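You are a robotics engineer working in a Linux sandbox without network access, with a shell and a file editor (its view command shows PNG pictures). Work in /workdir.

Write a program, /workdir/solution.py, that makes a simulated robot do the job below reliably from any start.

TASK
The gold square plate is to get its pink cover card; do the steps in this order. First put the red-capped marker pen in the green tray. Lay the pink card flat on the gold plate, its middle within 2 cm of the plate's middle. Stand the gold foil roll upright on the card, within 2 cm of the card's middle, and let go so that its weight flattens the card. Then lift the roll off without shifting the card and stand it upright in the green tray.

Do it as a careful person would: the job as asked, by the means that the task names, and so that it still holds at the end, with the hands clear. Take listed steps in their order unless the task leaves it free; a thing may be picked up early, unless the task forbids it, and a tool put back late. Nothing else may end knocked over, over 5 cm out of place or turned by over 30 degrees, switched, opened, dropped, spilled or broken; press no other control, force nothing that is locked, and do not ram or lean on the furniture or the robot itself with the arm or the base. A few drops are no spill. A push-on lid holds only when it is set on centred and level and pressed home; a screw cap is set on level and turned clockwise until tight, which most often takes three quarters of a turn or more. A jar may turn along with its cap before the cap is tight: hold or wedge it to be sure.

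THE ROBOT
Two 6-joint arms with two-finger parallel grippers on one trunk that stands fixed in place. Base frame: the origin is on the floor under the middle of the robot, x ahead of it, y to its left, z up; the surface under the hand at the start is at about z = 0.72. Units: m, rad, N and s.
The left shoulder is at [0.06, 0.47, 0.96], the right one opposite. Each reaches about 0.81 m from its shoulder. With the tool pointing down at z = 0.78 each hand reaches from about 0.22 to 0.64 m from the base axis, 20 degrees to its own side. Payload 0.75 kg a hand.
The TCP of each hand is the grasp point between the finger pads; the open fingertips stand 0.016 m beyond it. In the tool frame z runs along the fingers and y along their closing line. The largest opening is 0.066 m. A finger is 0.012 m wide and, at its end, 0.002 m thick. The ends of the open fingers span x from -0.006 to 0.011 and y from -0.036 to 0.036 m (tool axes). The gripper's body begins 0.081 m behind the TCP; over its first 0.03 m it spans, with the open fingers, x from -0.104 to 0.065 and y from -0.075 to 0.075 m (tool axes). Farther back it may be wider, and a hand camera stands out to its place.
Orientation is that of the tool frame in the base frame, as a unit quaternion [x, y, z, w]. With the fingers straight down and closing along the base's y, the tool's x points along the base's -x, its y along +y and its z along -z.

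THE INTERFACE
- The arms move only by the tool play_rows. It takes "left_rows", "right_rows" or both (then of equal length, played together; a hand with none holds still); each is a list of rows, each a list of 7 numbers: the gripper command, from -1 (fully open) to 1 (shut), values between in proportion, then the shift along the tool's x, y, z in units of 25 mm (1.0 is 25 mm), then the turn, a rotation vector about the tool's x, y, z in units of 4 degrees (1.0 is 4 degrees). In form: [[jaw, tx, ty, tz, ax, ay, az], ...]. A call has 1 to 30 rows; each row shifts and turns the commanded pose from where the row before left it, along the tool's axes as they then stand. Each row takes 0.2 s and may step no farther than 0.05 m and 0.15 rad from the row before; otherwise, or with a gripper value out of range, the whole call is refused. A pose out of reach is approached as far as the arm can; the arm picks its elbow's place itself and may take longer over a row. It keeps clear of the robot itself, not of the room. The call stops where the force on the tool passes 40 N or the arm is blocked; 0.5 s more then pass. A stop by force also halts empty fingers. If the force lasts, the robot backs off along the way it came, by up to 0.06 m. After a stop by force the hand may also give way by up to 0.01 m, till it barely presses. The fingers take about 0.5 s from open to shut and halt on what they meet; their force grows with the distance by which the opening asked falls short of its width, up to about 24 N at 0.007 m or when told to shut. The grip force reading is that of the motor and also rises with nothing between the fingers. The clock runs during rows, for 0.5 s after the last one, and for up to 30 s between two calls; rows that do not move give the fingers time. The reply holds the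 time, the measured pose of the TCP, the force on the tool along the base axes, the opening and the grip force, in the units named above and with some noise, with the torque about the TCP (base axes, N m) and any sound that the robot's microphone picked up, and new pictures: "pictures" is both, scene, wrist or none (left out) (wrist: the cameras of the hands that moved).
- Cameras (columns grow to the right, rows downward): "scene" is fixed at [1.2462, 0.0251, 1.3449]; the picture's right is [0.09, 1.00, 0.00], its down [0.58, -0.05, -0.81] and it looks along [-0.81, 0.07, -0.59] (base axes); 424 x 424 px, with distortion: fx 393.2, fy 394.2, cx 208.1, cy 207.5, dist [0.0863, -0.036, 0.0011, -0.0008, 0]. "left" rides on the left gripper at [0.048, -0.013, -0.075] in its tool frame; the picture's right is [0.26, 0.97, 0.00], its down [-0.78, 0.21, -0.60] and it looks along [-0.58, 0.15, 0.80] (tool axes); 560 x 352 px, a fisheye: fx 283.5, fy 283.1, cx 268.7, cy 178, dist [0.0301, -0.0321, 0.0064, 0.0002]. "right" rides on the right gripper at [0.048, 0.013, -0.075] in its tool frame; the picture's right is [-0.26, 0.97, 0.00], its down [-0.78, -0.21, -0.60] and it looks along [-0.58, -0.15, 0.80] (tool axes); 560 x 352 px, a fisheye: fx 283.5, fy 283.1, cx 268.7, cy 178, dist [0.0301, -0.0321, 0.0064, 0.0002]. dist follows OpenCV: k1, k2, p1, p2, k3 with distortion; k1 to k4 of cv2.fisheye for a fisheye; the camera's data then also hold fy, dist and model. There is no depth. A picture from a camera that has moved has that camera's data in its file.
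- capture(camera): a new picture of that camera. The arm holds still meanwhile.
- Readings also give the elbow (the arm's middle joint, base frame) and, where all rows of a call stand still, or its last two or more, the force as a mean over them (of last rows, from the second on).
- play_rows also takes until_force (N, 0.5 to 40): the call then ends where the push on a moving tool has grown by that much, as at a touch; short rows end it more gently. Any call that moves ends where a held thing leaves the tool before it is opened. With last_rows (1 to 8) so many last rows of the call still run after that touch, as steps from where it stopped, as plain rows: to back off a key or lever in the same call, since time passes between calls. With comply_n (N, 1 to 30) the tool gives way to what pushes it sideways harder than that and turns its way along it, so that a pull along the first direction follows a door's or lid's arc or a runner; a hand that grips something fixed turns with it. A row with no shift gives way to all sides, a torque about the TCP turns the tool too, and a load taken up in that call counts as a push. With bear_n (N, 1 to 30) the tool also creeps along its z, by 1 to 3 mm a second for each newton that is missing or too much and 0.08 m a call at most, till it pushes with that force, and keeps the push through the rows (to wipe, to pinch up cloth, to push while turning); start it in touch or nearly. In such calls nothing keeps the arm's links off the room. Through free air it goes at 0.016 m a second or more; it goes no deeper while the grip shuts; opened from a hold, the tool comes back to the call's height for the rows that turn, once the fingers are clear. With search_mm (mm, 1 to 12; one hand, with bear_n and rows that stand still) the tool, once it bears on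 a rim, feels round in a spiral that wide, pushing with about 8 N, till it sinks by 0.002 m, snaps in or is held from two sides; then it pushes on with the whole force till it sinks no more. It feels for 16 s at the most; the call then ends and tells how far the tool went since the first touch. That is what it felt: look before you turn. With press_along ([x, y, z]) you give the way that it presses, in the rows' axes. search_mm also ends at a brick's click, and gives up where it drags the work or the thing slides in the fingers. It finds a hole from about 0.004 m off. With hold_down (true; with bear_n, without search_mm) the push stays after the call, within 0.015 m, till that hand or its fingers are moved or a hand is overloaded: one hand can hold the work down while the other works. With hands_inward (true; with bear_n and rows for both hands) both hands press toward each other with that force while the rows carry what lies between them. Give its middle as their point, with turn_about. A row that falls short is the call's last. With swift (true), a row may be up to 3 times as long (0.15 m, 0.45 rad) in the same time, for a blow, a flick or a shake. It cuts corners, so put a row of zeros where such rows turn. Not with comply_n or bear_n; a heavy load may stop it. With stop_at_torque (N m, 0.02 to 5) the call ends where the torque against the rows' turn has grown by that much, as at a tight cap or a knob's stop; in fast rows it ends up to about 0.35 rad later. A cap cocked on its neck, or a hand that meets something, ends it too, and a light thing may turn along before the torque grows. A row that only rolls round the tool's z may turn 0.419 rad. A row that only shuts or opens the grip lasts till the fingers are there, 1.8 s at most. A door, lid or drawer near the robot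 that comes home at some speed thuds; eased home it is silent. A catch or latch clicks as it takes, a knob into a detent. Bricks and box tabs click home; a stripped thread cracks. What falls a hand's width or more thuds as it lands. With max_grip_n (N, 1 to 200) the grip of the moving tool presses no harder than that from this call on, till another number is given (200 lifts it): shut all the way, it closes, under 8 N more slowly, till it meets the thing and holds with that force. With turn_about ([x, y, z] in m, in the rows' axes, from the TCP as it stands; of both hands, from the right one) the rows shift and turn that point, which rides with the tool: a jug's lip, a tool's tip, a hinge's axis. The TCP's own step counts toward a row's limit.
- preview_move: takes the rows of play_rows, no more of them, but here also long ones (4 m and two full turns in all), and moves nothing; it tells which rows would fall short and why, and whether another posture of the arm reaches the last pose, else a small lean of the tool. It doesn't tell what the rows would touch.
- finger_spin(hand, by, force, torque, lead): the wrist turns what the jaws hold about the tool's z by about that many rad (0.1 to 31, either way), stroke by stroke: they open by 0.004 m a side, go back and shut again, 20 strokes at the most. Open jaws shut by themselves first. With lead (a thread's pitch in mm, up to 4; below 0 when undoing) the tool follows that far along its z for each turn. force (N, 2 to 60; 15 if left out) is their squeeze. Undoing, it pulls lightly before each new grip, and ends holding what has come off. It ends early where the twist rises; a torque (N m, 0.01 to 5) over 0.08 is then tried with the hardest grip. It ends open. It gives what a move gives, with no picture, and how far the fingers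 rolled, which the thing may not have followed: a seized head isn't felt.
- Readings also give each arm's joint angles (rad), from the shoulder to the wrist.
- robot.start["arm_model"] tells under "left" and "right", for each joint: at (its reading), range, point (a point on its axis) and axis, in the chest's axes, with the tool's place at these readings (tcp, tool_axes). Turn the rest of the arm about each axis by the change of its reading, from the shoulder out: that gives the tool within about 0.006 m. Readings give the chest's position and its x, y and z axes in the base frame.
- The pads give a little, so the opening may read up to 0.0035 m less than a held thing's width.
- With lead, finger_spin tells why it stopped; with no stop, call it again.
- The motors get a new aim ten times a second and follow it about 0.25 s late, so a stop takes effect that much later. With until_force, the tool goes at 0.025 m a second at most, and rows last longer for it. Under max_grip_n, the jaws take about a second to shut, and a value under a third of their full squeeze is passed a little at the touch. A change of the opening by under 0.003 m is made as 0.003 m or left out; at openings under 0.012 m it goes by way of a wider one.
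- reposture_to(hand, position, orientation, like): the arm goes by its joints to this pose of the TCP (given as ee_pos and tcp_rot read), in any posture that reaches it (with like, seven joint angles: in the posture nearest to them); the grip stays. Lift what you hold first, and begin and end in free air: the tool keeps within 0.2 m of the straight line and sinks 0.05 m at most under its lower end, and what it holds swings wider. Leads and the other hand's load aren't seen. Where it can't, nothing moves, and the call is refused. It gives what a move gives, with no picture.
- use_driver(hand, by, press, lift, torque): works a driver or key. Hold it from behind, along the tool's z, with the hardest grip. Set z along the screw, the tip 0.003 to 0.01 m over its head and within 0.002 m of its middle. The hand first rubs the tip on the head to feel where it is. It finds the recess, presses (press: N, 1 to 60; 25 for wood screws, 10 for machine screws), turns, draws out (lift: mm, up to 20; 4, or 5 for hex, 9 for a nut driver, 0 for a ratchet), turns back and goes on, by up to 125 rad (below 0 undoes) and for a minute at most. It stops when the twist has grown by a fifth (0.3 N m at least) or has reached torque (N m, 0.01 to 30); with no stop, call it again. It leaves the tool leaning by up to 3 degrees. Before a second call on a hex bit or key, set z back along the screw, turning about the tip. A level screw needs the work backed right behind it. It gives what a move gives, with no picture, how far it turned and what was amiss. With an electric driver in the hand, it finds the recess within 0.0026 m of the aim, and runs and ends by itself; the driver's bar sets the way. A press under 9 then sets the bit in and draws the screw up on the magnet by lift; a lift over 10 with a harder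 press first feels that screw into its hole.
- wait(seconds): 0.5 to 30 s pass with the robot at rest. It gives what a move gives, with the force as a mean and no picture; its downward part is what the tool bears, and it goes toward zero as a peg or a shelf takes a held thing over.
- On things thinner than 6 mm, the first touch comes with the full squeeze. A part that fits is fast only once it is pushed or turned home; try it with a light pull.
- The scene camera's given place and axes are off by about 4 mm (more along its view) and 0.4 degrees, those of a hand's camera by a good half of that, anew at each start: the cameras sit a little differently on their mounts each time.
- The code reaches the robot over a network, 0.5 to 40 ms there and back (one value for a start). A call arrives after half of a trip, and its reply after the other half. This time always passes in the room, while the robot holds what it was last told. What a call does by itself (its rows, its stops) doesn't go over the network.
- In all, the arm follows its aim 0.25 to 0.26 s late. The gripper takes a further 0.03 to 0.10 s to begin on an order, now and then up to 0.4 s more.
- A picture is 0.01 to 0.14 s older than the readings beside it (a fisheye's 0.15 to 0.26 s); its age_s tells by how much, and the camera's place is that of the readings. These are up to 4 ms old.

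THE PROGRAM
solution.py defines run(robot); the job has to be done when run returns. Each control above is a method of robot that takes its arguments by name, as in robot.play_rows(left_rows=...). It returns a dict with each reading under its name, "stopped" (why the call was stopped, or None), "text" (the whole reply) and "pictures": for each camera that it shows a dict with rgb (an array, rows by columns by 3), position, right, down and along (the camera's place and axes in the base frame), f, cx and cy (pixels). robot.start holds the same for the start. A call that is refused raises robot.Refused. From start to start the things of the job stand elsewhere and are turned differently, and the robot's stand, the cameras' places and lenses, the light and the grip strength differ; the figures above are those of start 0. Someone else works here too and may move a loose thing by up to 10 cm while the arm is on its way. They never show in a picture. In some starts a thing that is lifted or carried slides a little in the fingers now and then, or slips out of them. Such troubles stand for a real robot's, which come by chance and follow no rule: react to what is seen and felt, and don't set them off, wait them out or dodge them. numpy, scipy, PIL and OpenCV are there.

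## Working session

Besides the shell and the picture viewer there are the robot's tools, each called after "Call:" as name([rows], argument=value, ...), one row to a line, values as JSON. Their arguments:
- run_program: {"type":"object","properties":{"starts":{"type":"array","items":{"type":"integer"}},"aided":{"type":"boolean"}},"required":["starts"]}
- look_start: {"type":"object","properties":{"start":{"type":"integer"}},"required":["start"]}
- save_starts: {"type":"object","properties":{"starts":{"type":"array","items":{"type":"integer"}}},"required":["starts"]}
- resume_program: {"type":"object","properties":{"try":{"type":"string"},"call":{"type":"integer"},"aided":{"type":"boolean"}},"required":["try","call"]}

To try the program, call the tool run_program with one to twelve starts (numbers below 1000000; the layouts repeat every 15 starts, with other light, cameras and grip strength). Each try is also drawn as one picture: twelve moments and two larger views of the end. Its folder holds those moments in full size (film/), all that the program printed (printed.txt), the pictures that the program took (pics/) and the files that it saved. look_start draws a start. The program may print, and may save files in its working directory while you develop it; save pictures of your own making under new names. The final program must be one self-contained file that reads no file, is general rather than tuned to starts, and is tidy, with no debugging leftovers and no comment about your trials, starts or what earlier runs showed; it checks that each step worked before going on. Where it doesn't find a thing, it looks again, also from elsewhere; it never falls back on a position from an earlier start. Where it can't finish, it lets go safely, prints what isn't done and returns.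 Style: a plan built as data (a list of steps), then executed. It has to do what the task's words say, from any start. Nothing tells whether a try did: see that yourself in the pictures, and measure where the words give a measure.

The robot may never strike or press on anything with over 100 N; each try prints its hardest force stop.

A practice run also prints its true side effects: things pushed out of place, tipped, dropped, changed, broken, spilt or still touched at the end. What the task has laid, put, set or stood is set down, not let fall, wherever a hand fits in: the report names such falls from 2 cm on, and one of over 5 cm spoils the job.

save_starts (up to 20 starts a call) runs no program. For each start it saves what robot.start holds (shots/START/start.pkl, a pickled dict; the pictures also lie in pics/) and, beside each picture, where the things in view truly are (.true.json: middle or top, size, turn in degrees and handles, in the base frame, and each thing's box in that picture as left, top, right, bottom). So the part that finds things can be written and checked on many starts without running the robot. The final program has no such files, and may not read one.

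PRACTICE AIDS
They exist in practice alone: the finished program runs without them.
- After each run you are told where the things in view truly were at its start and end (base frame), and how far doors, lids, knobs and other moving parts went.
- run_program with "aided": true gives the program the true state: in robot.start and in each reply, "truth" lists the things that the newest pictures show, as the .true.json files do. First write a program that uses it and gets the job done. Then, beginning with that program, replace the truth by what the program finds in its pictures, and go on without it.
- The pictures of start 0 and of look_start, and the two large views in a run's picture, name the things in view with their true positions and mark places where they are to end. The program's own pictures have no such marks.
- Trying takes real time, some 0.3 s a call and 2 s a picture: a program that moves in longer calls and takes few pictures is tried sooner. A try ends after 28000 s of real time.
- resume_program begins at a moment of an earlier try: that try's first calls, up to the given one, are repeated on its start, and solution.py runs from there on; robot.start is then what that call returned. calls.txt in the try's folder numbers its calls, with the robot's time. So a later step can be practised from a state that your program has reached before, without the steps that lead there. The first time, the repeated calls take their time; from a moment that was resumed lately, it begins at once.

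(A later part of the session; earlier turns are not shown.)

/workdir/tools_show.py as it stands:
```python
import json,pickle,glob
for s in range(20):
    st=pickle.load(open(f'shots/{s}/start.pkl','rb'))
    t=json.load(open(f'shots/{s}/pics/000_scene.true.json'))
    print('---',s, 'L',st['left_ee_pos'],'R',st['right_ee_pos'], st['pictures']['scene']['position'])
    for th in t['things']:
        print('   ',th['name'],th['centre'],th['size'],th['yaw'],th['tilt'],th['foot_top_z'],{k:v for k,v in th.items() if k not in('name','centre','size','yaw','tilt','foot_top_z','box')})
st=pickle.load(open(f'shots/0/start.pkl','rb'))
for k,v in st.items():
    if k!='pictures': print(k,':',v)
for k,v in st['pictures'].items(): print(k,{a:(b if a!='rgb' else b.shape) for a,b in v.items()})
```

View /workdir/pics/m_a.png

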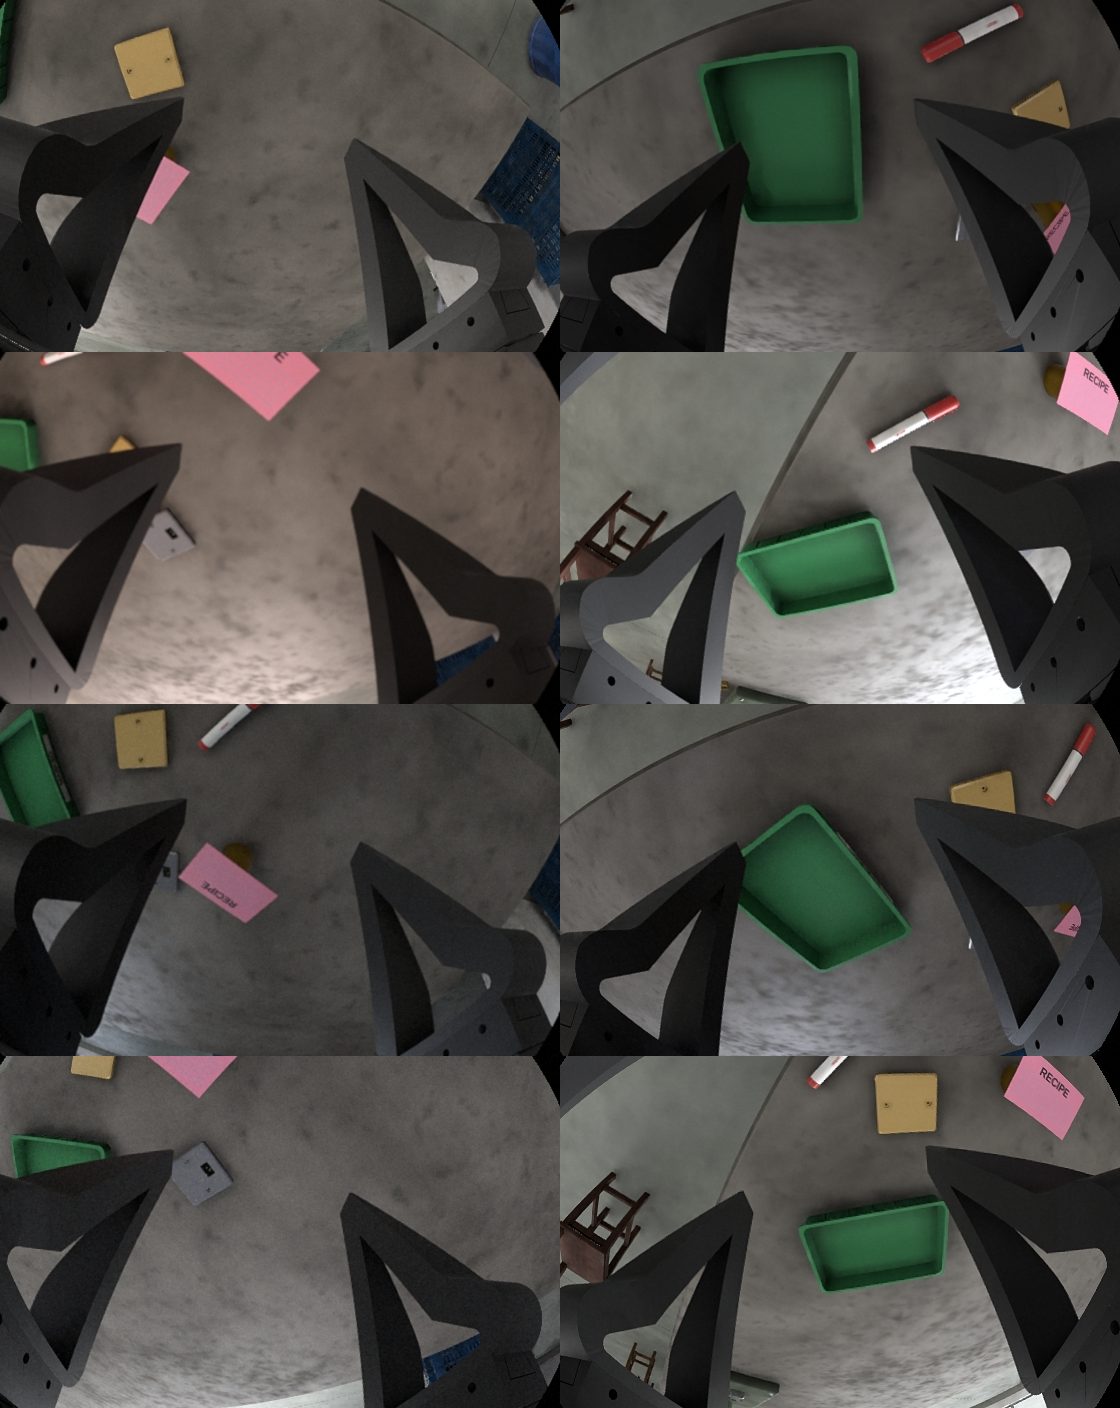

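View /workdir/pics/m_b.png

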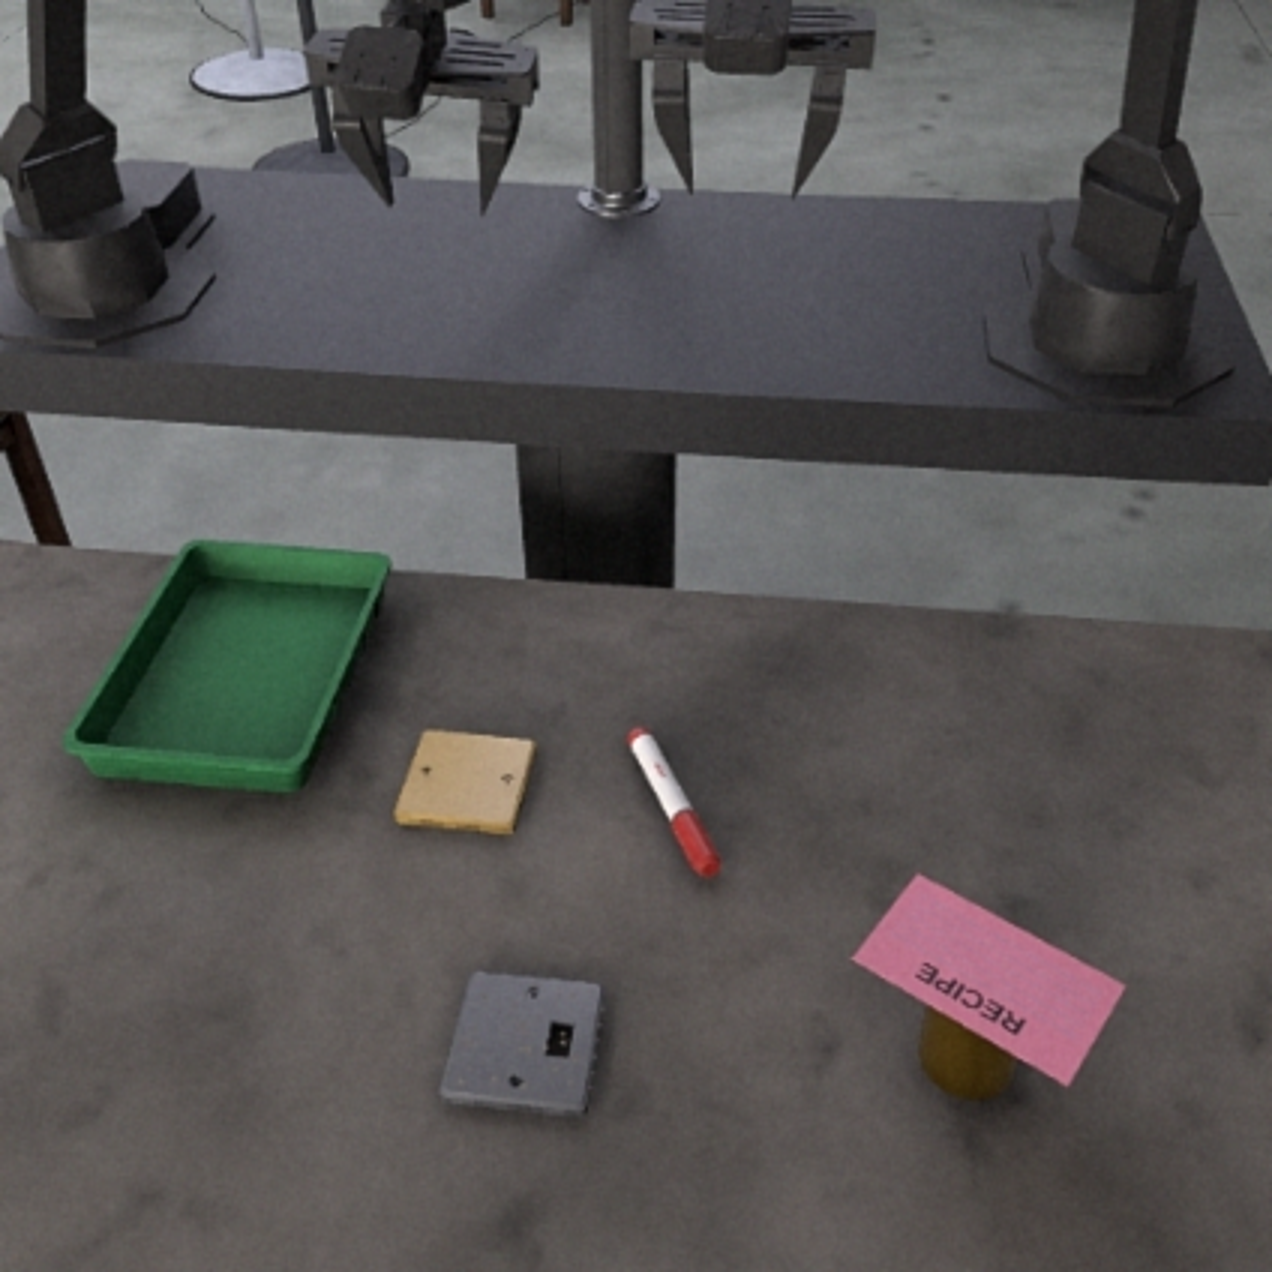

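```bash
mkdir -p /workdir/dev && cd /workdir && mv tools_show.py dev/ && cat > dev/kin0.py <<'E'
import numpy as np, pickle, time
from scipy.spatial.transform import Rotation as Rot

def rot_y(a):
    c, s = np.cos(a), np.sin(a)
    return np.array([[c, 0, s], [0, 1, 0], [-s, 0, c]])
def rot_z(a):
    c, s = np.cos(a), np.sin(a)
    return np.array([[c, -s, 0], [s, c, 0], [0, 0, 1]])
def tool_rot(heading, dip, roll=0.0):
    return rot_z(heading) @ rot_y(np.pi/2 + dip) @ rot_z(roll)

class Kin:
    def __init__(self, start, side):
        m = start['arm_model'][side]
        p = np.array(m['point']); at = m['at']
        self.shoulder = np.array(start['chest position']) + p[1]
        self.sign = np.sign(m['axis'][0][2])
        up = p[3]-p[1]
        self.upper = np.linalg.norm(up); self.fore = np.linalg.norm(p[5]-p[3]); self.hand = np.linalg.norm(np.array(m['tcp'])-p[5])
        self.bend = np.arctan2(np.hypot(up[0], up[1]), up[2]) - at[1]
        self.range = np.array(m['range'])
    def fk(self, q):
        s = self.sign
        R1 = rot_z(s*q[0])
        e = self.shoulder + R1 @ rot_y(q[1]+self.bend)[:,2]*self.upper
        R4 = R1 @ rot_y(q[1]+q[3])
        w = e + R4[:,2]*self.fore
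        R = R4 @ rot_z(s*q[4]) @ rot_y(q[5]) @ rot_z(s*q[6])
        return w + R[:,2]*self.hand, R

class H:
    def __init__(self, robot, side, log):
        self.r, self.side, self.log = robot, side, log
        self.last = robot.start
        self.p, self.R = self.read()
        self.jaw = -1
    def read(self):
        return np.array(self.last[self.side+'_ee_pos']), Rot.from_quat(self.last[self.side+'_tcp_rot']).as_matrix()
    def play(self, rows, **kw):
        for i in range(0, len(rows), 30):
            k = dict(kw)
            if i+30 < len(rows): k.pop('pictures', None)
            self.last = self.r.play_rows(**{self.side+'_rows': rows[i:i+30]}, **k)
            self.log.append(dict(side=self.side, cmd=(self.p.copy(), self.R.copy()), reply=self.last))
            if self.last['stopped']: print('STOP', self.last['stopped']); break
        return self.last
    def go(self, p, R, step=0.03, turn=0.12, still=0, **kw):
        p = np.array(p, float)
        rv = Rot.from_matrix(self.R.T @ R).as_rotvec()
        n = int(max(1, np.ceil(np.linalg.norm(p-self.p)/step), np.ceil(np.linalg.norm(rv)/turn)))
        d = (p-self.p)/n; rows = []; Rc = self.R
        for i in range(n):
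            rows.append([self.jaw, *(Rc.T@d/0.025), *(np.degrees(rv/n)/4)])
            Rc = Rc @ Rot.from_rotvec(rv/n).as_matrix()
        rows += [[self.jaw,0,0,0,0,0,0]]*still
        rows = [[float(v) for v in r] for r in rows]
        self.p, self.R = p, R
        r = self.play(rows, **kw)
        self.report()
        return r
    def report(self):
        mp, mR = self.read()
        print(self.side, 't', self.last['clock'], 'cmd', self.p.round(4), 'err mm', ((mp-self.p)*1000).round(1), 'deg', np.degrees(Rot.from_matrix(mR@self.R.T).as_rotvec()).round(2), 'q', self.last[self.side+'_joint angles'], 'F', self.last[self.side+'_ft_force'], 'w', self.last[self.side+'_width'], self.last[self.side+'_gripper_force'])
E
cat dev/kin0.py > solution.py; cat >> solution.py <<'E'

def run(robot):
    log = []
    T = {t['name']: t for t in robot.start['truth']}
    print(robot.start['truth'])
    print([m for m in dir(robot) if not m.startswith('_')])
    L = H(robot, 'left', log)
    K = Kin(robot.start, 'left')
    print(K.__dict__)
    def snap():
        r = robot.capture(camera='left'); log.append(dict(side='left', cmd=(L.p.copy(), L.R.copy()), reply=r))
        return r
    r = L.go(L.p, L.R, still=2); print(r['text'])
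    r = L.go(L.p, L.R, still=2)
    r = snap(); print(r['text']); print(r.keys())
    d = np.radians
    for p, h, dip in [((0.50,0.2,0.95),-30,80), ((0.55,0.2,0.90),-30,70), ((0.58,0.14,0.82),-35,60), ((0.60,0.10,0.78),-35,60), ((0.55,0.2,0.90),-30,70),
                      ((0.62,0.33,0.88),-13,50), ((0.65,0.33,0.86),-13,40), ((0.55,0.2,0.90),-30,70),((0.42,0.12,0.86),-40,90),((0.42,0.12,0.78),-40,90),((0.42,0.12,0.86),-40,90),((0.56,-0.03,0.86),-45,40)]:
        L.go(p, tool_rot(d(h), d(dip)), still=2, pictures='wrist')
        fp, fR = K.fk(L.last['left_joint angles']); mp, mR = L.read()
        print('   fk err', ((fp-mp)*1000).round(1), np.degrees(Rot.from_matrix(fR@mR.T).as_rotvec()).round(2))
    L.go((0.5,0.3,0.95), tool_rot(d(-20), d(60)), pictures='both')
    pickle.dump(dict(start=robot.start, log=log), open('log.pkl','wb'))
E
```

```text
(no output)
```

Call:
run_program(starts=[0], aided=true)

```text
start 0: the program ran to its end; ended at 28 s after 16 calls; force stops 0; side effects: none; picture: runs/002_start0/film.png
truly, at the start (base frame, m): marker pen middle [0.412, 0.123, 0.729], turned -124.0 degrees; tray middle [0.675, -0.142, 0.737], turned 137.0 degrees; lot card middle [0.684, 0.324, 0.804], turned -85.0 degrees; blanking plate middle [0.612, 0.085, 0.724], turned 34.0 degrees; foil roll middle [0.684, 0.324, 0.761], turned -85.0 degrees; dusty plate middle [0.75, 0.15, 0.724], turned 180.0 degrees
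truly, at the end (base frame, m): marker pen middle [0.412, 0.123, 0.729], turned -124.0 degrees; tray middle [0.675, -0.142, 0.737], turned 137.0 degrees; lot card middle [0.684, 0.324, 0.804], turned -85.0 degrees; blanking plate middle [0.612, 0.085, 0.724], turned 34.0 degrees; foil roll middle [0.684, 0.324, 0.761], turned -85.0 degrees; dusty plate middle [0.75, 0.15, 0.724], turned 180.0 degrees
  fk err [0.3 0.1 0.4] [ 0.07 -0.06  0.06]
left t 5.8 cmd [0.55 0.2  0.9 ] err mm [-0.2 -1.3  6.8] deg [-0.1  -0.36 -0.  ] q [0.504, 0.541, 0.0, 1.342, 0.007, 0.906, -0.024] F [1.5, -1.3, 5.1] w 0.066 0.0
   fk err [ 0.2 -0.1  0. ] [ 0.08  0.14 -0.04]
left t 7.6 cmd [0.58 0.14 0.82] err mm [-0.2  1.2  3.3] deg [0.37 0.27 0.27] q [0.559, 0.764, 0.0, 1.286, 0.037, 0.576, -0.075] F [-16.2, 10.4, 2.6] w 0.066 0.0
   fk err [-0.2 -0.9  0. ] [ 0.07 -0.06 -0.06]
left t 9.0 cmd [0.6  0.1  0.78] err mm [1.3 1.  3.4] deg [ 0.23 -0.18  0.27] q [0.599, 0.974, 0.0, 1.019, 0.0, 0.625, -0.01] F [-21.6, 14.8, 3.8] w 0.066 0.1
   fk err [-0.1 -0.4 -0. ] [ 0.01  0.02 -0.09]
left t 11.1 cmd [0.55 0.2  0.9 ] err mm [  0.2  -1.  -13. ] deg [ 0.72  1.33 -0.08] q [0.501, 0.581, 0.0, 1.335, 0.012, 0.902, -0.028] F [16.8, -8.8, -3.7] w 0.066 0.0
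   fk err [0.4 0.2 0.1] [-0.12 -0.01  0.09]
left t 13.1 cmd [0.62 0.33 0.88] err mm [-1.8 -2.7 -9. ] deg [-0.09  1.21 -0.16] q [0.253, 0.518, 0.0, 1.632, -0.031, 0.314, 0.052] F [14.0, -4.1, -2.1] w 0.066 0.1
   fk err [0.7 0.2 0.3] [-0.02  0.02  0.01]
left t 14.4 cmd [0.65 0.33 0.86] err mm [-0.1 -2.   4.2] deg [-0.57 -0.07  0.07] q [0.237, 0.59, 0.0, 1.641, -0.094, 0.035, 0.108] F [-2.9, -0.5, 5.0] w 0.066 0.0
   fk err [ 0.2  0.2 -0. ] [0.04 0.01 0.01]
left t 16.6 cmd [0.55 0.2  0.9 ] err mm [-1.8  2.2 -3.9] deg [0.25 0.15 0.15] q [0.499, 0.548, 0.0, 1.367, 0.007, 0.885, -0.026] F [-13.9, 7.6, -4.0] w 0.066 0.1
   fk err [-0.   0.6 -0.6] [ 0.07  0.16 -0.01]
left t 18.7 cmd [0.42 0.12 0.86] err mm [1.3 2.3 2.4] deg [ 0.24 -0.33  0.23] q [0.77, 0.614, 0.0, 1.326, -0.009, 1.201, 0.077] F [-14.6, 15.4, -0.8] w 0.066 0.0
   fk err [-0.1 -0.2  0.4] [ 0.08 -0.03 -0.12]
left t 20.3 cmd [0.42 0.12 0.78] err mm [ 4.4 -1.6  6.9] deg [ 0.02 -0.62  0.01] q [0.77, 0.745, 0.0, 1.363, -0.009, 1.026, 0.075] F [3.4, -3.1, 5.8] w 0.066 0.0
   fk err [ 0.3  0.2 -0.1] [-0.01 -0.   -0.1 ]
left t 21.9 cmd [0.42 0.12 0.86] err mm [ -3.3   5.3 -17.4] deg [1.77 1.18 0.12] q [0.771, 0.651, 0.0, 1.333, -0.009, 1.196, 0.077] F [0.4, 1.8, -8.5] w 0.066 0.1
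   fk err [ 0.5  0.1 -0.2] [ 0.1   0.06 -0.08]
left t 24.4 cmd [ 0.56 -0.03  0.86] err mm [1.  3.5 0.7] deg [0.62 0.16 0.49] q [0.784, 0.909, 0.0, 1.026, -0.023, 0.342, 0.021] F [-15.3, 17.7, 3.3] w 0.066 0.0
   fk err [-0.2 -0.7  0.2] [-0.07 -0.06 -0.1 ]
left t 27.6 cmd [0.5  0.3  0.95] err mm [ 1.6 -0.9 -5.9] deg [0.05 0.45 0.07] q [0.375, 0.154, 0.0, 1.864, -0.021, 0.609, 0.04] F [14.2, -5.8, -2.4] w 0.066 0.0
```

```bash
cd /workdir; ls -R runs/002_start0 | head -80; head -c 6000 runs/002_start0/printed.txt; cat runs/002_start0/calls.txt
```

```text
runs/002_start0:
calls.txt
film
film.png
log.pkl
pics
printed.txt
solution.py

runs/002_start0/film:
00_0s.png
01_6s.png
02_6s.png
03_11s.png
04_11s.png
05_17s.png
06_17s.png
07_22s.png
08_22s.png
09_28s.png
10_28s.png
11_28s.png

runs/002_start0/pics:
000_left.json
000_left.png
000_right.json
000_right.png
000_scene.json
000_scene.png
003_left.json
003_left.png
004_left.json
004_left.png
005_left.json
005_left.png
007_left.json
007_left.png
008_left.json
008_left.png
009_left.json
009_left.png
011_left.json
011_left.png
012_left.json
012_left.png
013_left.json
013_left.png
015_left.json
015_left.png
016_left.json
016_left.png
017_left.json
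017_left.png
019_left.json
019_left.png
020_left.json
020_left.png
020_scene.json
020_scene.png
[{'name': 'marker pen', 'centre': [0.412, 0.123, 0.729], 'size': [0.135, 0.02, 0.018], 'yaw': -124.0, 'tilt': 0, 'foot_top_z': [0.72, 0.738]}, {'name': 'tray', 'centre': [0.675, -0.142, 0.737], 'size': [0.24, 0.17, 0.035], 'yaw': 137.0, 'tilt': 0, 'foot_top_z': [0.72, 0.755]}, {'name': 'lot card', 'centre': [0.684, 0.324, 0.804], 'size': [0.127, 0.076, 0.002], 'yaw': -85.0, 'tilt': 0, 'foot_top_z': [0.803, 0.805]}, {'name': 'blanking plate', 'centre': [0.612, 0.085, 0.724], 'size': [0.086, 0.086, 0.009], 'yaw': 34.0, 'tilt': 0, 'foot_top_z': [0.72, 0.729]}, {'name': 'foil roll', 'centre': [0.684, 0.324, 0.761], 'size': [0.056, 0.056, 0.083], 'yaw': -85.0, 'tilt': 0, 'foot_top_z': [0.72, 0.803]}, {'name': 'dusty plate', 'centre': [0.75, 0.15, 0.724], 'size': [0.086, 0.086, 0.009], 'yaw': 180.0, 'tilt': 0, 'foot_top_z': [0.72, 0.729]}]
['Refused', 'start']
{'shoulder': array([0.0601, 0.47  , 0.96  ]), 'sign': np.float64(-1.0), 'upper': np.float64(0.30585300390874043), 'fore': np.float64(0.3000186827515914), 'hand': np.float64(0.1998202692421367), 'bend': np.float64(0.19590093441283543), 'range': array([[-3.05433,  3.05433],
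       [-1.81514,  1.22173],
       [ 0.     ,  0.     ],
       [ 0.03491,  3.10669],
       [-3.05433,  3.05433],
       [-1.8326 ,  2.19911],
       [-3.05433,  3.05433]])}
left t 1.2 cmd [0.4364 0.2915 1.0065] err mm [-0.1  0.2  0. ] deg [0. 0. 0.] q [0.442, 0.211, 0.0, 1.477, 0.002, 1.47, 0.44] F [-4.2, 0.3, -2.8] w 0.066 0.1
clock: 1.2
left_ee_pos: [0.4363, 0.2917, 1.0065]
left_tcp_rot: [0.001, 1.0, 0.003, -0.006]
left_ft_force: [-4.2, 0.3, -2.8]
left_mean force: [-3.01, 0.75, -2.18]
left_moment: [-0.01, -0.28, 0.0]
left_width: 0.066
left_gripper_force: 0.1
left_joint angles: [0.442, 0.211, 0.0, 1.477, 0.002, 1.47, 0.44]
left_elbow: [0.169, 0.4181, 1.2411]
right_ee_pos: [0.2837, -0.0574, 1.0533]
right_tcp_rot: [0.001, 1.0, -0.005, -0.003]
right_ft_force: [-4.0, -5.5, -5.2]
right_mean force: [-3.16, -5.57, -4.05]
right_moment: [0.33, -0.18, -0.03]
right_width: 0.066
right_gripper_force: 0.2
right_joint angles: [1.073, 0.414, 0.0, 1.018, 0.002, 1.726, 1.073]
right_elbow: [0.143, -0.316, 1.2112]
left joints allow a turn about the tool's z of: [3.491, -2.618]
chest position: [0.0001, -0.0, 0.96]
chest axes: [[1.0, 0.0, 0.0], [0.0, 1.0, 0.0], [0.0, 0.0, 1.0]]
left t 2.3 cmd [0.4364 0.2915 1.0065] err mm [-0.1  0.2  0. ] deg [0. 0. 0.] q [0.442, 0.211, 0.0, 1.477, 0.002, 1.47, 0.44] F [-3.3, 0.5, -2.6] w 0.066 0.1
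taken
dict_keys(['stopped', 'text', 'taken', 'truth', 'pictures'])
left t 4.3 cmd [0.5  0.2  0.95] err mm [-1.6  1.8  0.3] deg [0.23 0.33 0.48] q [0.552, 0.457, 0.0, 1.299, -0.009, 1.218, 0.04] F [-16.5, 9.4, -2.2] w 0.066 0.0
   fk err [0.3 0.1 0.4] [ 0.07 -0.06  0.06]
left t 5.8 cmd [0.55 0.2  0.9 ] err mm [-0.2 -1.3  6.8] deg [-0.1  -0.36 -0.  ] q [0.504, 0.541, 0.0, 1.342, 0.007, 0.906, -0.024] F [1.5, -1.3, 5.1] w 0.066 0.0
   fk err [ 0.2 -0.1  0. ] [ 0.08  0.14 -0.04]
left t 7.6 cmd [0.58 0.14 0.82] err mm [-0.2  1.2  3.3] deg [0.37 0.27 0.27] q [0.559, 0.764, 0.0, 1.286, 0.037, 0.576, -0.075] F [-16.2, 10.4, 2.6] w 0.066 0.0
   fk err [-0.2 -0.9  0. ] [ 0.07 -0.06 -0.06]
left t 9.0 cmd [0.6  0.1  0.78] err mm [1.3 1.  3.4] deg [ 0.23 -0.18  0.27] q [0.599, 0.974, 0.0, 1.019, 0.0, 0.625, -0.01] F [-21.6, 14.8, 3.8] w 0.066 0.1
   fk err [-0.1 -0.4 -0. ] [ 0.01  0.02 -0.09]
left t 11.1 cmd [0.55 0.2  0.9 ] err mm [  0.2  -1.  -13. ] deg [ 0.72  1.33 -0.08] q [0.501, 0.581, 0.0, 1.335, 0.012, 0.902, -0.028] F [16.8, -8.8, -3.7] w 0.066 0.0
   fk err [0.4 0.2 0.1] [-0.12 -0.01  0.09]
left t 13.1 cmd [0.62 0.33 0.88] err mm [-1.8 -2.7 -9. ] deg [-0.09  1.21 -0.16] q [0.253, 0.518, 0.0, 1.632, -0.031, 0.314, 0.052] F [14.0, -4.1, -2.1] w 0.066 0.1
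   fk err [0.7 0.2 0.3] [-0.02  0.02  0.01]
left t 14.4 cmd [0.65 0.33 0.86] err mm [-0.1 -2.   4.2] deg [-0.57 -0.07  0.07] q [0.237, 0.59, 0.0, 1.641, -0.094, 0.035, 0.108] F [-2.9, -0.5, 5.0] w 0.066 0.0
   fk err [ 0.2  0.2 -0. ] [0.04 0.01 0.01]
left t 16.6 cmd [0.55 0.2  0.9 ] err mm [-1.8  2.2 -3.9] deg [0.25 0.15 0.15] q [0.499, 0.548, 0.0, 1.367, 0.007, 0.885, -0.026] F [-13.9, 7.6, -4.0] w 0.066 0.1
   fk err [-0.   0.6 -0.6] [ 0.07  0.16 -0.01]
left t 18.7 cmd [0.42 0.12 0.86] err mm [1.3 2.3 2.4] deg [ 0.24 -0.33  0.23] q [0.77, 0.614, 0.0, 1.326, -0.009, 1.201, 0.077] F [-14.6, 15.4, -0.8] w 0.066 0.0
   fk err [-0.1 -0.2  0.4] [ 0.08 -0.03 -0.12]
left t 20.3 cmd [0.42 0.12 0.78] err mm [ 4.4 -1.6  6.9] deg [ 0.02 -0.62  0.01] q [0.77, 0.745, 0.0, 1.363, -0.009, 1.026, 0.075] F [3.4, -3.1, 5.8] w 0.066 0.0
   fk err [ 0.3  0.2 -0.1] [-0.01 -0.   -0.1 ]
left t 21.9 cmd [0.42 0.12 0.86] err mm [ -3.3   5.3 -17.4] deg [1.77 1.18 0.12] q [0.771, 0.651, 0.0, 1.333, -0.009, 1.196, 0.077] F [0.4, 1.8, -8.5] w 0.066 0.1
   fk err [ 0.5  0.1 -0.2] [ 0.1   0.06 -0.08]
left t 24.4 cmd [ 0.56 -0.03  0.86] err mm [1.  3.5 0.7] deg [0.62 0.16 0.49] q [0.784, 0.909, 0.0, 1.026, -0.023, 0.342, 0.021] F [-15.3, 17.7, 3.3] w 0.066 0.0
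   fk err [-0.2 -0.7  0.2] [-0.07 -0.06 -0.1 ]
left t 27.6 cmd [0.5  0.3  0.95] err mm [ 1.6 -0.9 -5.9] deg [0.05 0.45 0.07] q [0.375, 0.154, 0.0, 1.864, -0.021, 0.609, 0.04] F [14.2, -5.8, -2.4] w 0.066 0.0
1 1.2 s play_rows
2 2.3 s play_rows
3 2.3 s capture
4 4.3 s play_rows
5 5.8 s play_rows
6 7.6 s play_rows
7 9.0 s play_rows
8 11.1 s play_rows
9 13.1 s play_rows
10 14.4 s play_rows
11 16.6 s play_rows
12 18.7 s play_rows
13 20.3 s play_rows
14 21.9 s play_rows
15 24.4 s play_rows
16 27.6 s play_rows
```

View /workdir/runs/002_start0/film.png

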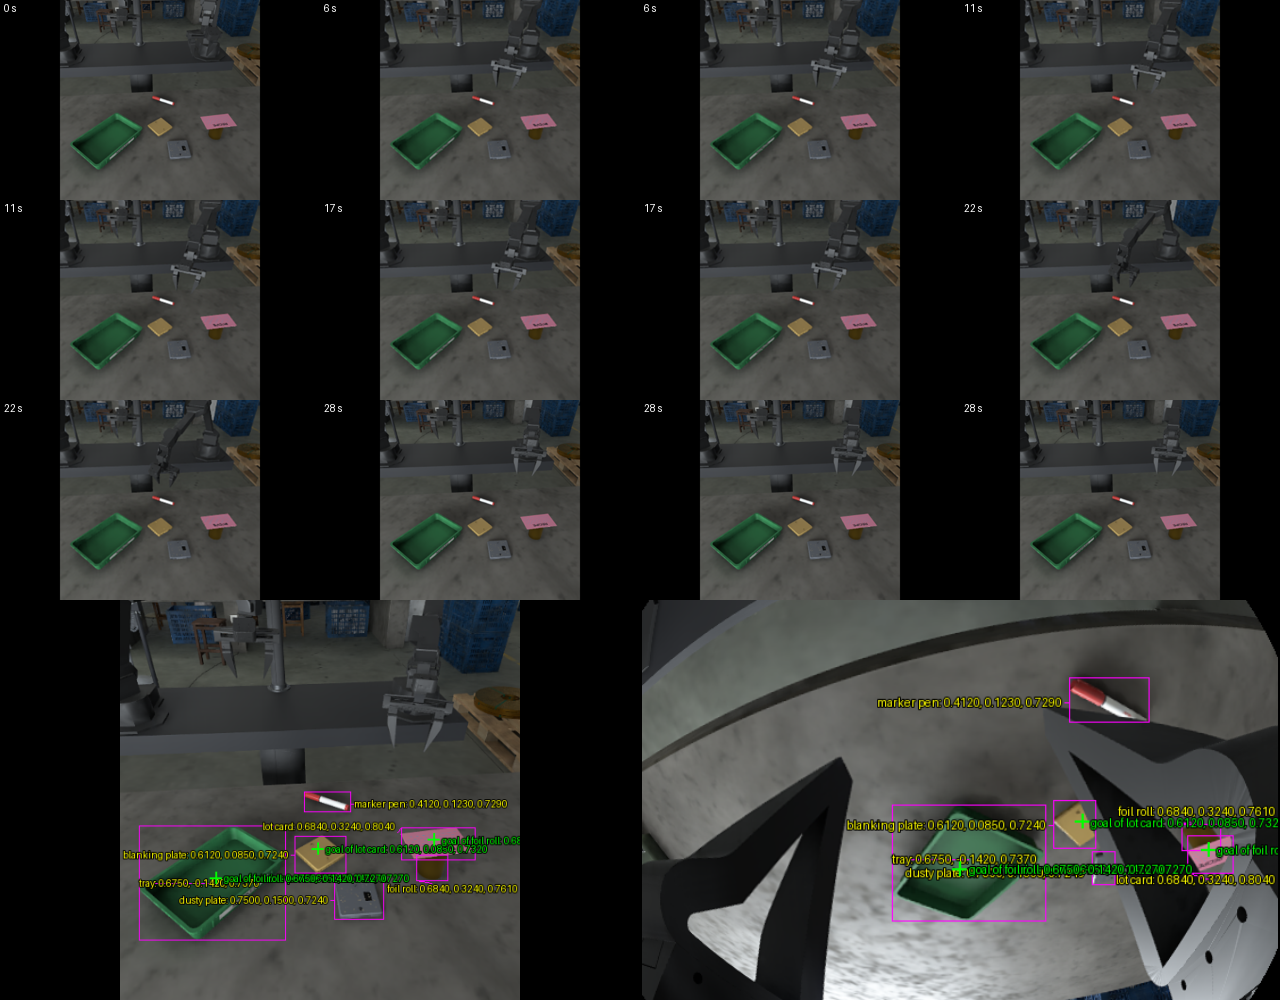

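```bash
cd /workdir; cat > dev/ov0.py <<'E'
import pickle, numpy as np, cv2
from PIL import Image
D=pickle.load(open('runs/002_start0/log.pkl','rb'))
def proj(pic,P):
    A=np.array([pic['right'],pic['down'],pic['along']]); X=(P-pic['position'])@A.T
    r=np.hypot(X[:,0],X[:,1]); th=np.arctan2(r,X[:,2]); k=pic['dist']
    d=th*(1+k[0]*th**2+k[1]*th**4+k[2]*th**6+k[3]*th**8)/r
    return np.c_[pic['f']*d*X[:,0]+pic['cx'],pic['fy']*d*X[:,1]+pic['cy']]
ims=[]
for e in D['log']:
    pics=e['reply'].get('pictures') or {}
    if 'left' not in pics: continue
    pic=pics['left']; im=pic['rgb'].copy()
    for t in D['start']['truth']:
        a=np.radians(t['yaw']); R=np.array([[np.cos(a),-np.sin(a)],[np.sin(a),np.cos(a)]])
        c=np.array([[1,1],[1,-1],[-1,-1],[-1,1],[1,1]])*np.array(t['size'][:2])/2
        pts=np.concatenate([np.linspace(c[i],c[i+1],10) for i in range(4)])@R.T+t['centre'][:2]
        uv=proj(pic,np.c_[pts,np.full(len(pts),t['foot_top_z'][1])])
        cv2.polylines(im,[uv.round().astype(np.int32)],True,(0,255,255),1)
    ims.append(im)
ims=ims[1:13]
W=np.vstack([np.hstack(ims[i:i+3]) for i in range(0,12,3)])
Image.fromarray(W).save('pics/m_a.png')
E
python3 dev/ov0.py
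```

```text
(no output)
```

View /workdir/pics/m_a.png

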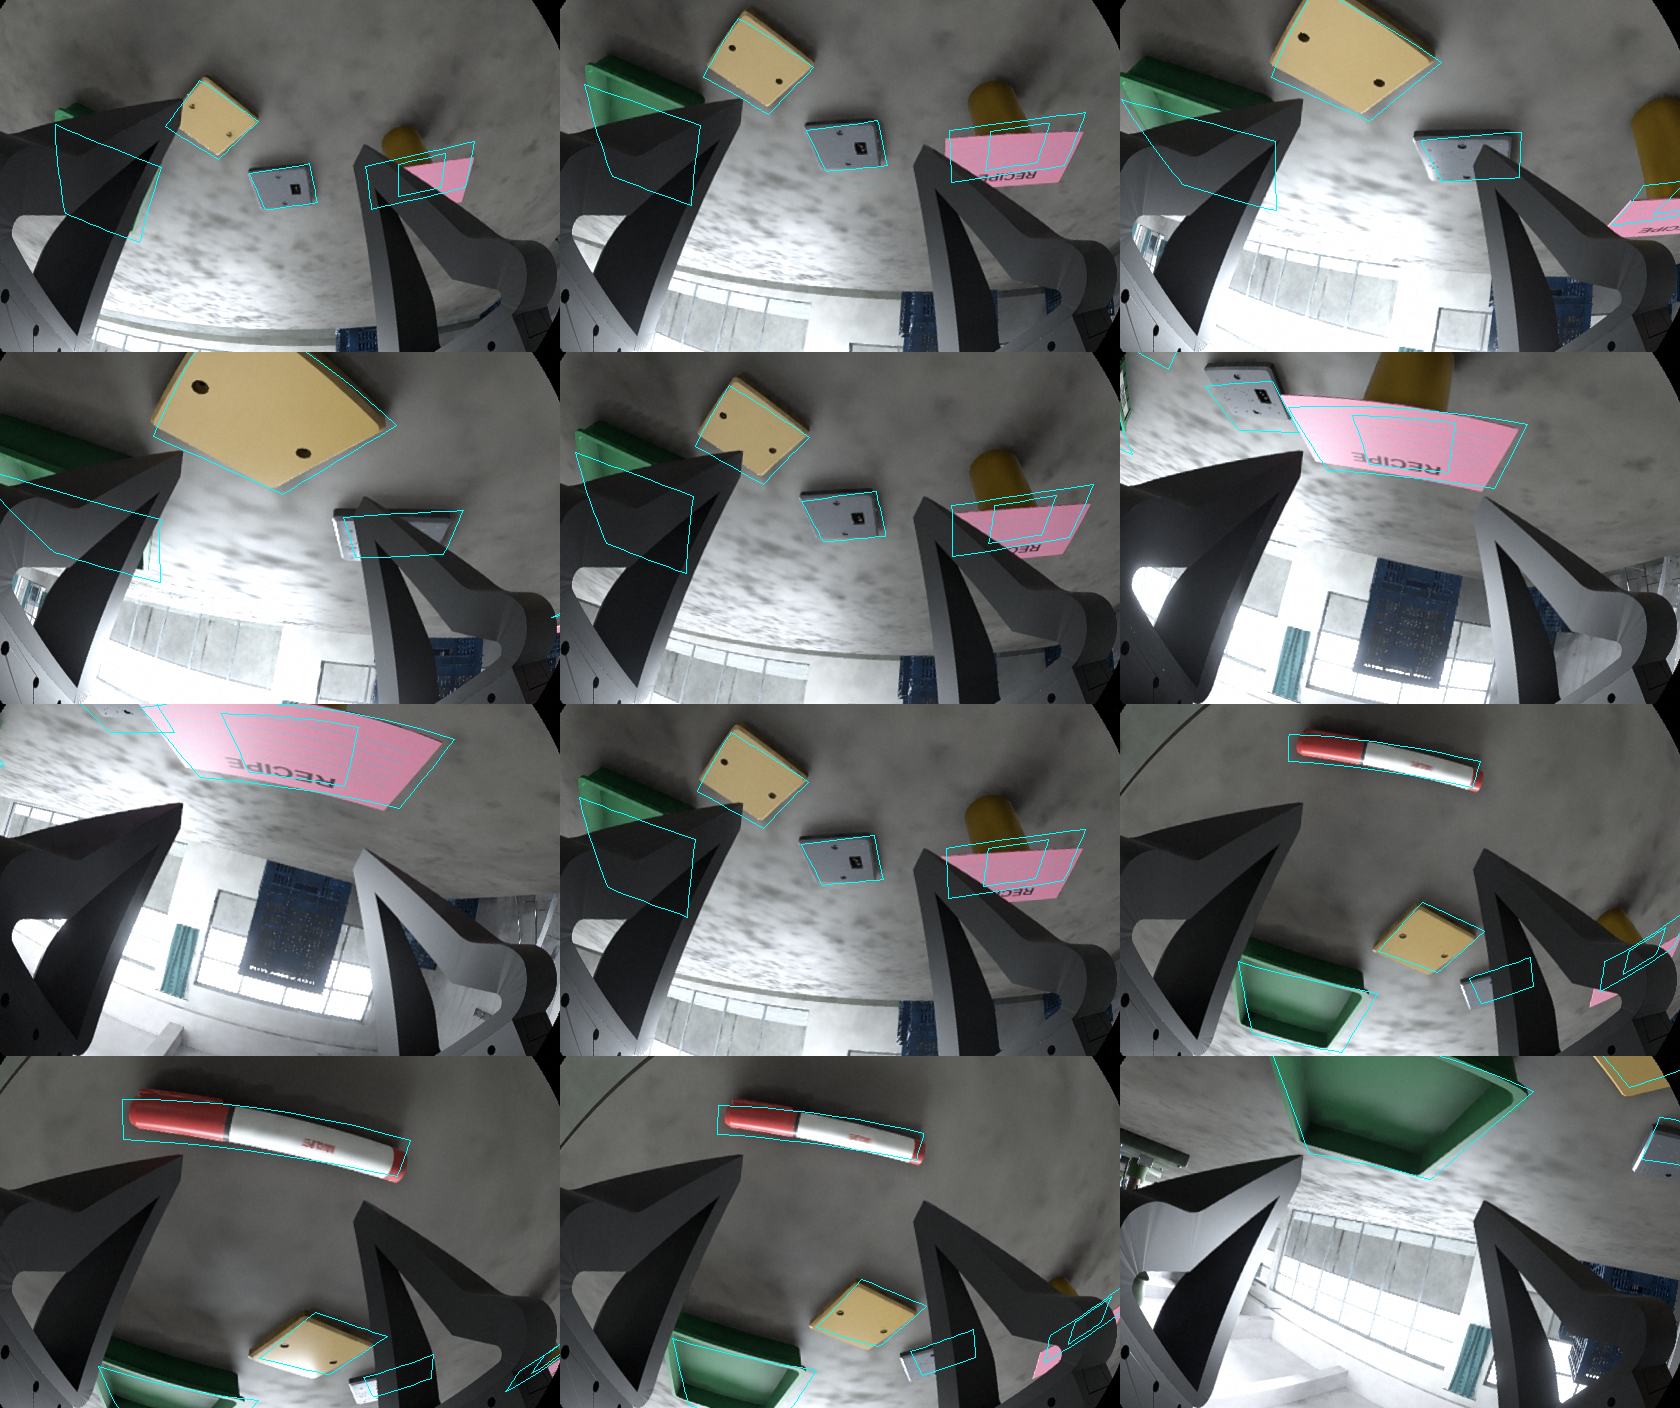

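Call:
save_starts(starts=[20,21,22,23,24,25,26,27,28,29,30,31,32,33,34,35,36,37,38,39])

```text
shots/20: start.pkl, pics/000_scene.true.json, pics/000_right.true.json, pics/000_left.true.json
shots/21: start.pkl, pics/000_scene.true.json, pics/000_right.true.json, pics/000_left.true.json
shots/22: start.pkl, pics/000_scene.true.json, pics/000_right.true.json, pics/000_left.true.json
shots/23: start.pkl, pics/000_scene.true.json, pics/000_right.true.json, pics/000_left.true.json
shots/24: start.pkl, pics/000_scene.true.json, pics/000_right.true.json, pics/000_left.true.json
shots/25: start.pkl, pics/000_scene.true.json, pics/000_right.true.json, pics/000_left.true.json
shots/26: start.pkl, pics/000_scene.true.json, pics/000_right.true.json, pics/000_left.true.json
shots/27: start.pkl, pics/000_scene.true.json, pics/000_right.true.json, pics/000_left.true.json
shots/28: start.pkl, pics/000_scene.true.json, pics/000_right.true.json, pics/000_left.true.json
shots/29: start.pkl, pics/000_scene.true.json, pics/000_right.true.json, pics/000_left.true.json
shots/30: start.pkl, pics/000_scene.true.json, pics/000_right.true.json, pics/000_left.true.json
shots/31: start.pkl, pics/000_scene.true.json, pics/000_right.true.json, pics/000_left.true.json
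shots/32: start.pkl, pics/000_scene.true.json, pics/000_right.true.json, pics/000_left.true.json
shots/33: start.pkl, pics/000_scene.true.json, pics/000_right.true.json, pics/000_left.true.json
shots/34: start.pkl, pics/000_scene.true.json, pics/000_right.true.json, pics/000_left.true.json
shots/35: start.pkl, pics/000_scene.true.json, pics/000_right.true.json, pics/000_left.true.json
shots/36: start.pkl, pics/000_scene.true.json, pics/000_right.true.json, pics/000_left.true.json
shots/37: start.pkl, pics/000_scene.true.json, pics/000_right.true.json, pics/000_left.true.json
shots/38: start.pkl, pics/000_scene.true.json, pics/000_right.true.json, pics/000_left.true.json
shots/39: start.pkl, pics/000_scene.true.json, pics/000_right.true.json, pics/000_left.true.json
```

Call:
save_starts(starts=[40,41,42,43,44,45,46,47,48,49,50,51,52,53,54,55,56,57,58,59])

```text
shots/40: start.pkl, pics/000_scene.true.json, pics/000_right.true.json, pics/000_left.true.json
shots/41: start.pkl, pics/000_scene.true.json, pics/000_right.true.json, pics/000_left.true.json
shots/42: start.pkl, pics/000_scene.true.json, pics/000_right.true.json, pics/000_left.true.json
shots/43: start.pkl, pics/000_scene.true.json, pics/000_right.true.json, pics/000_left.true.json
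shots/44: start.pkl, pics/000_scene.true.json, pics/000_right.true.json, pics/000_left.true.json
shots/45: start.pkl, pics/000_scene.true.json, pics/000_right.true.json, pics/000_left.true.json
shots/46: start.pkl, pics/000_scene.true.json, pics/000_right.true.json, pics/000_left.true.json
shots/47: start.pkl, pics/000_scene.true.json, pics/000_right.true.json, pics/000_left.true.json
shots/48: start.pkl, pics/000_scene.true.json, pics/000_right.true.json, pics/000_left.true.json
shots/49: start.pkl, pics/000_scene.true.json, pics/000_right.true.json, pics/000_left.true.json
shots/50: start.pkl, pics/000_scene.true.json, pics/000_right.true.json, pics/000_left.true.json
shots/51: start.pkl, pics/000_scene.true.json, pics/000_right.true.json, pics/000_left.true.json
shots/52: start.pkl, pics/000_scene.true.json, pics/000_right.true.json, pics/000_left.true.json
shots/53: start.pkl, pics/000_scene.true.json, pics/000_right.true.json, pics/000_left.true.json
shots/54: start.pkl, pics/000_scene.true.json, pics/000_right.true.json, pics/000_left.true.json
shots/55: start.pkl, pics/000_scene.true.json, pics/000_right.true.json, pics/000_left.true.json
shots/56: start.pkl, pics/000_scene.true.json, pics/000_right.true.json, pics/000_left.true.json
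shots/57: start.pkl, pics/000_scene.true.json, pics/000_right.true.json, pics/000_left.true.json
shots/58: start.pkl, pics/000_scene.true.json, pics/000_right.true.json, pics/000_left.true.json
shots/59: start.pkl, pics/000_scene.true.json, pics/000_right.true.json, pics/000_left.true.json
```

```bash
cd /workdir; python3 -c "import matplotlib; print(matplotlib.__version__)"; python3 - <<'E'
from PIL import Image
W=Image.new('RGB',(318*5,318*4))
for i,s in enumerate(range(20,40)):
    W.paste(Image.open(f'/workdir/shots/{s}/pics/000_scene.png').resize((318,318),Image.LANCZOS),((i%5)*318,(i//5)*318))
W.save('pics/m_a.png')
W=Image.new('RGB',(318*5,318*4))
for i,s in enumerate(range(40,60)):
    W.paste(Image.open(f'/workdir/shots/{s}/pics/000_scene.png').resize((318,318),Image.LANCZOS),((i%5)*318,(i//5)*318))
W.save('pics/m_b.png')
E
```

```text
Traceback (most recent call last):
  File "<string>", line 1, in <module>
    import matplotlib; print(matplotlib.__version__)
    ^^^^^^^^^^^^^^^^^
ModuleNotFoundError: No module named 'matplotlib'
```

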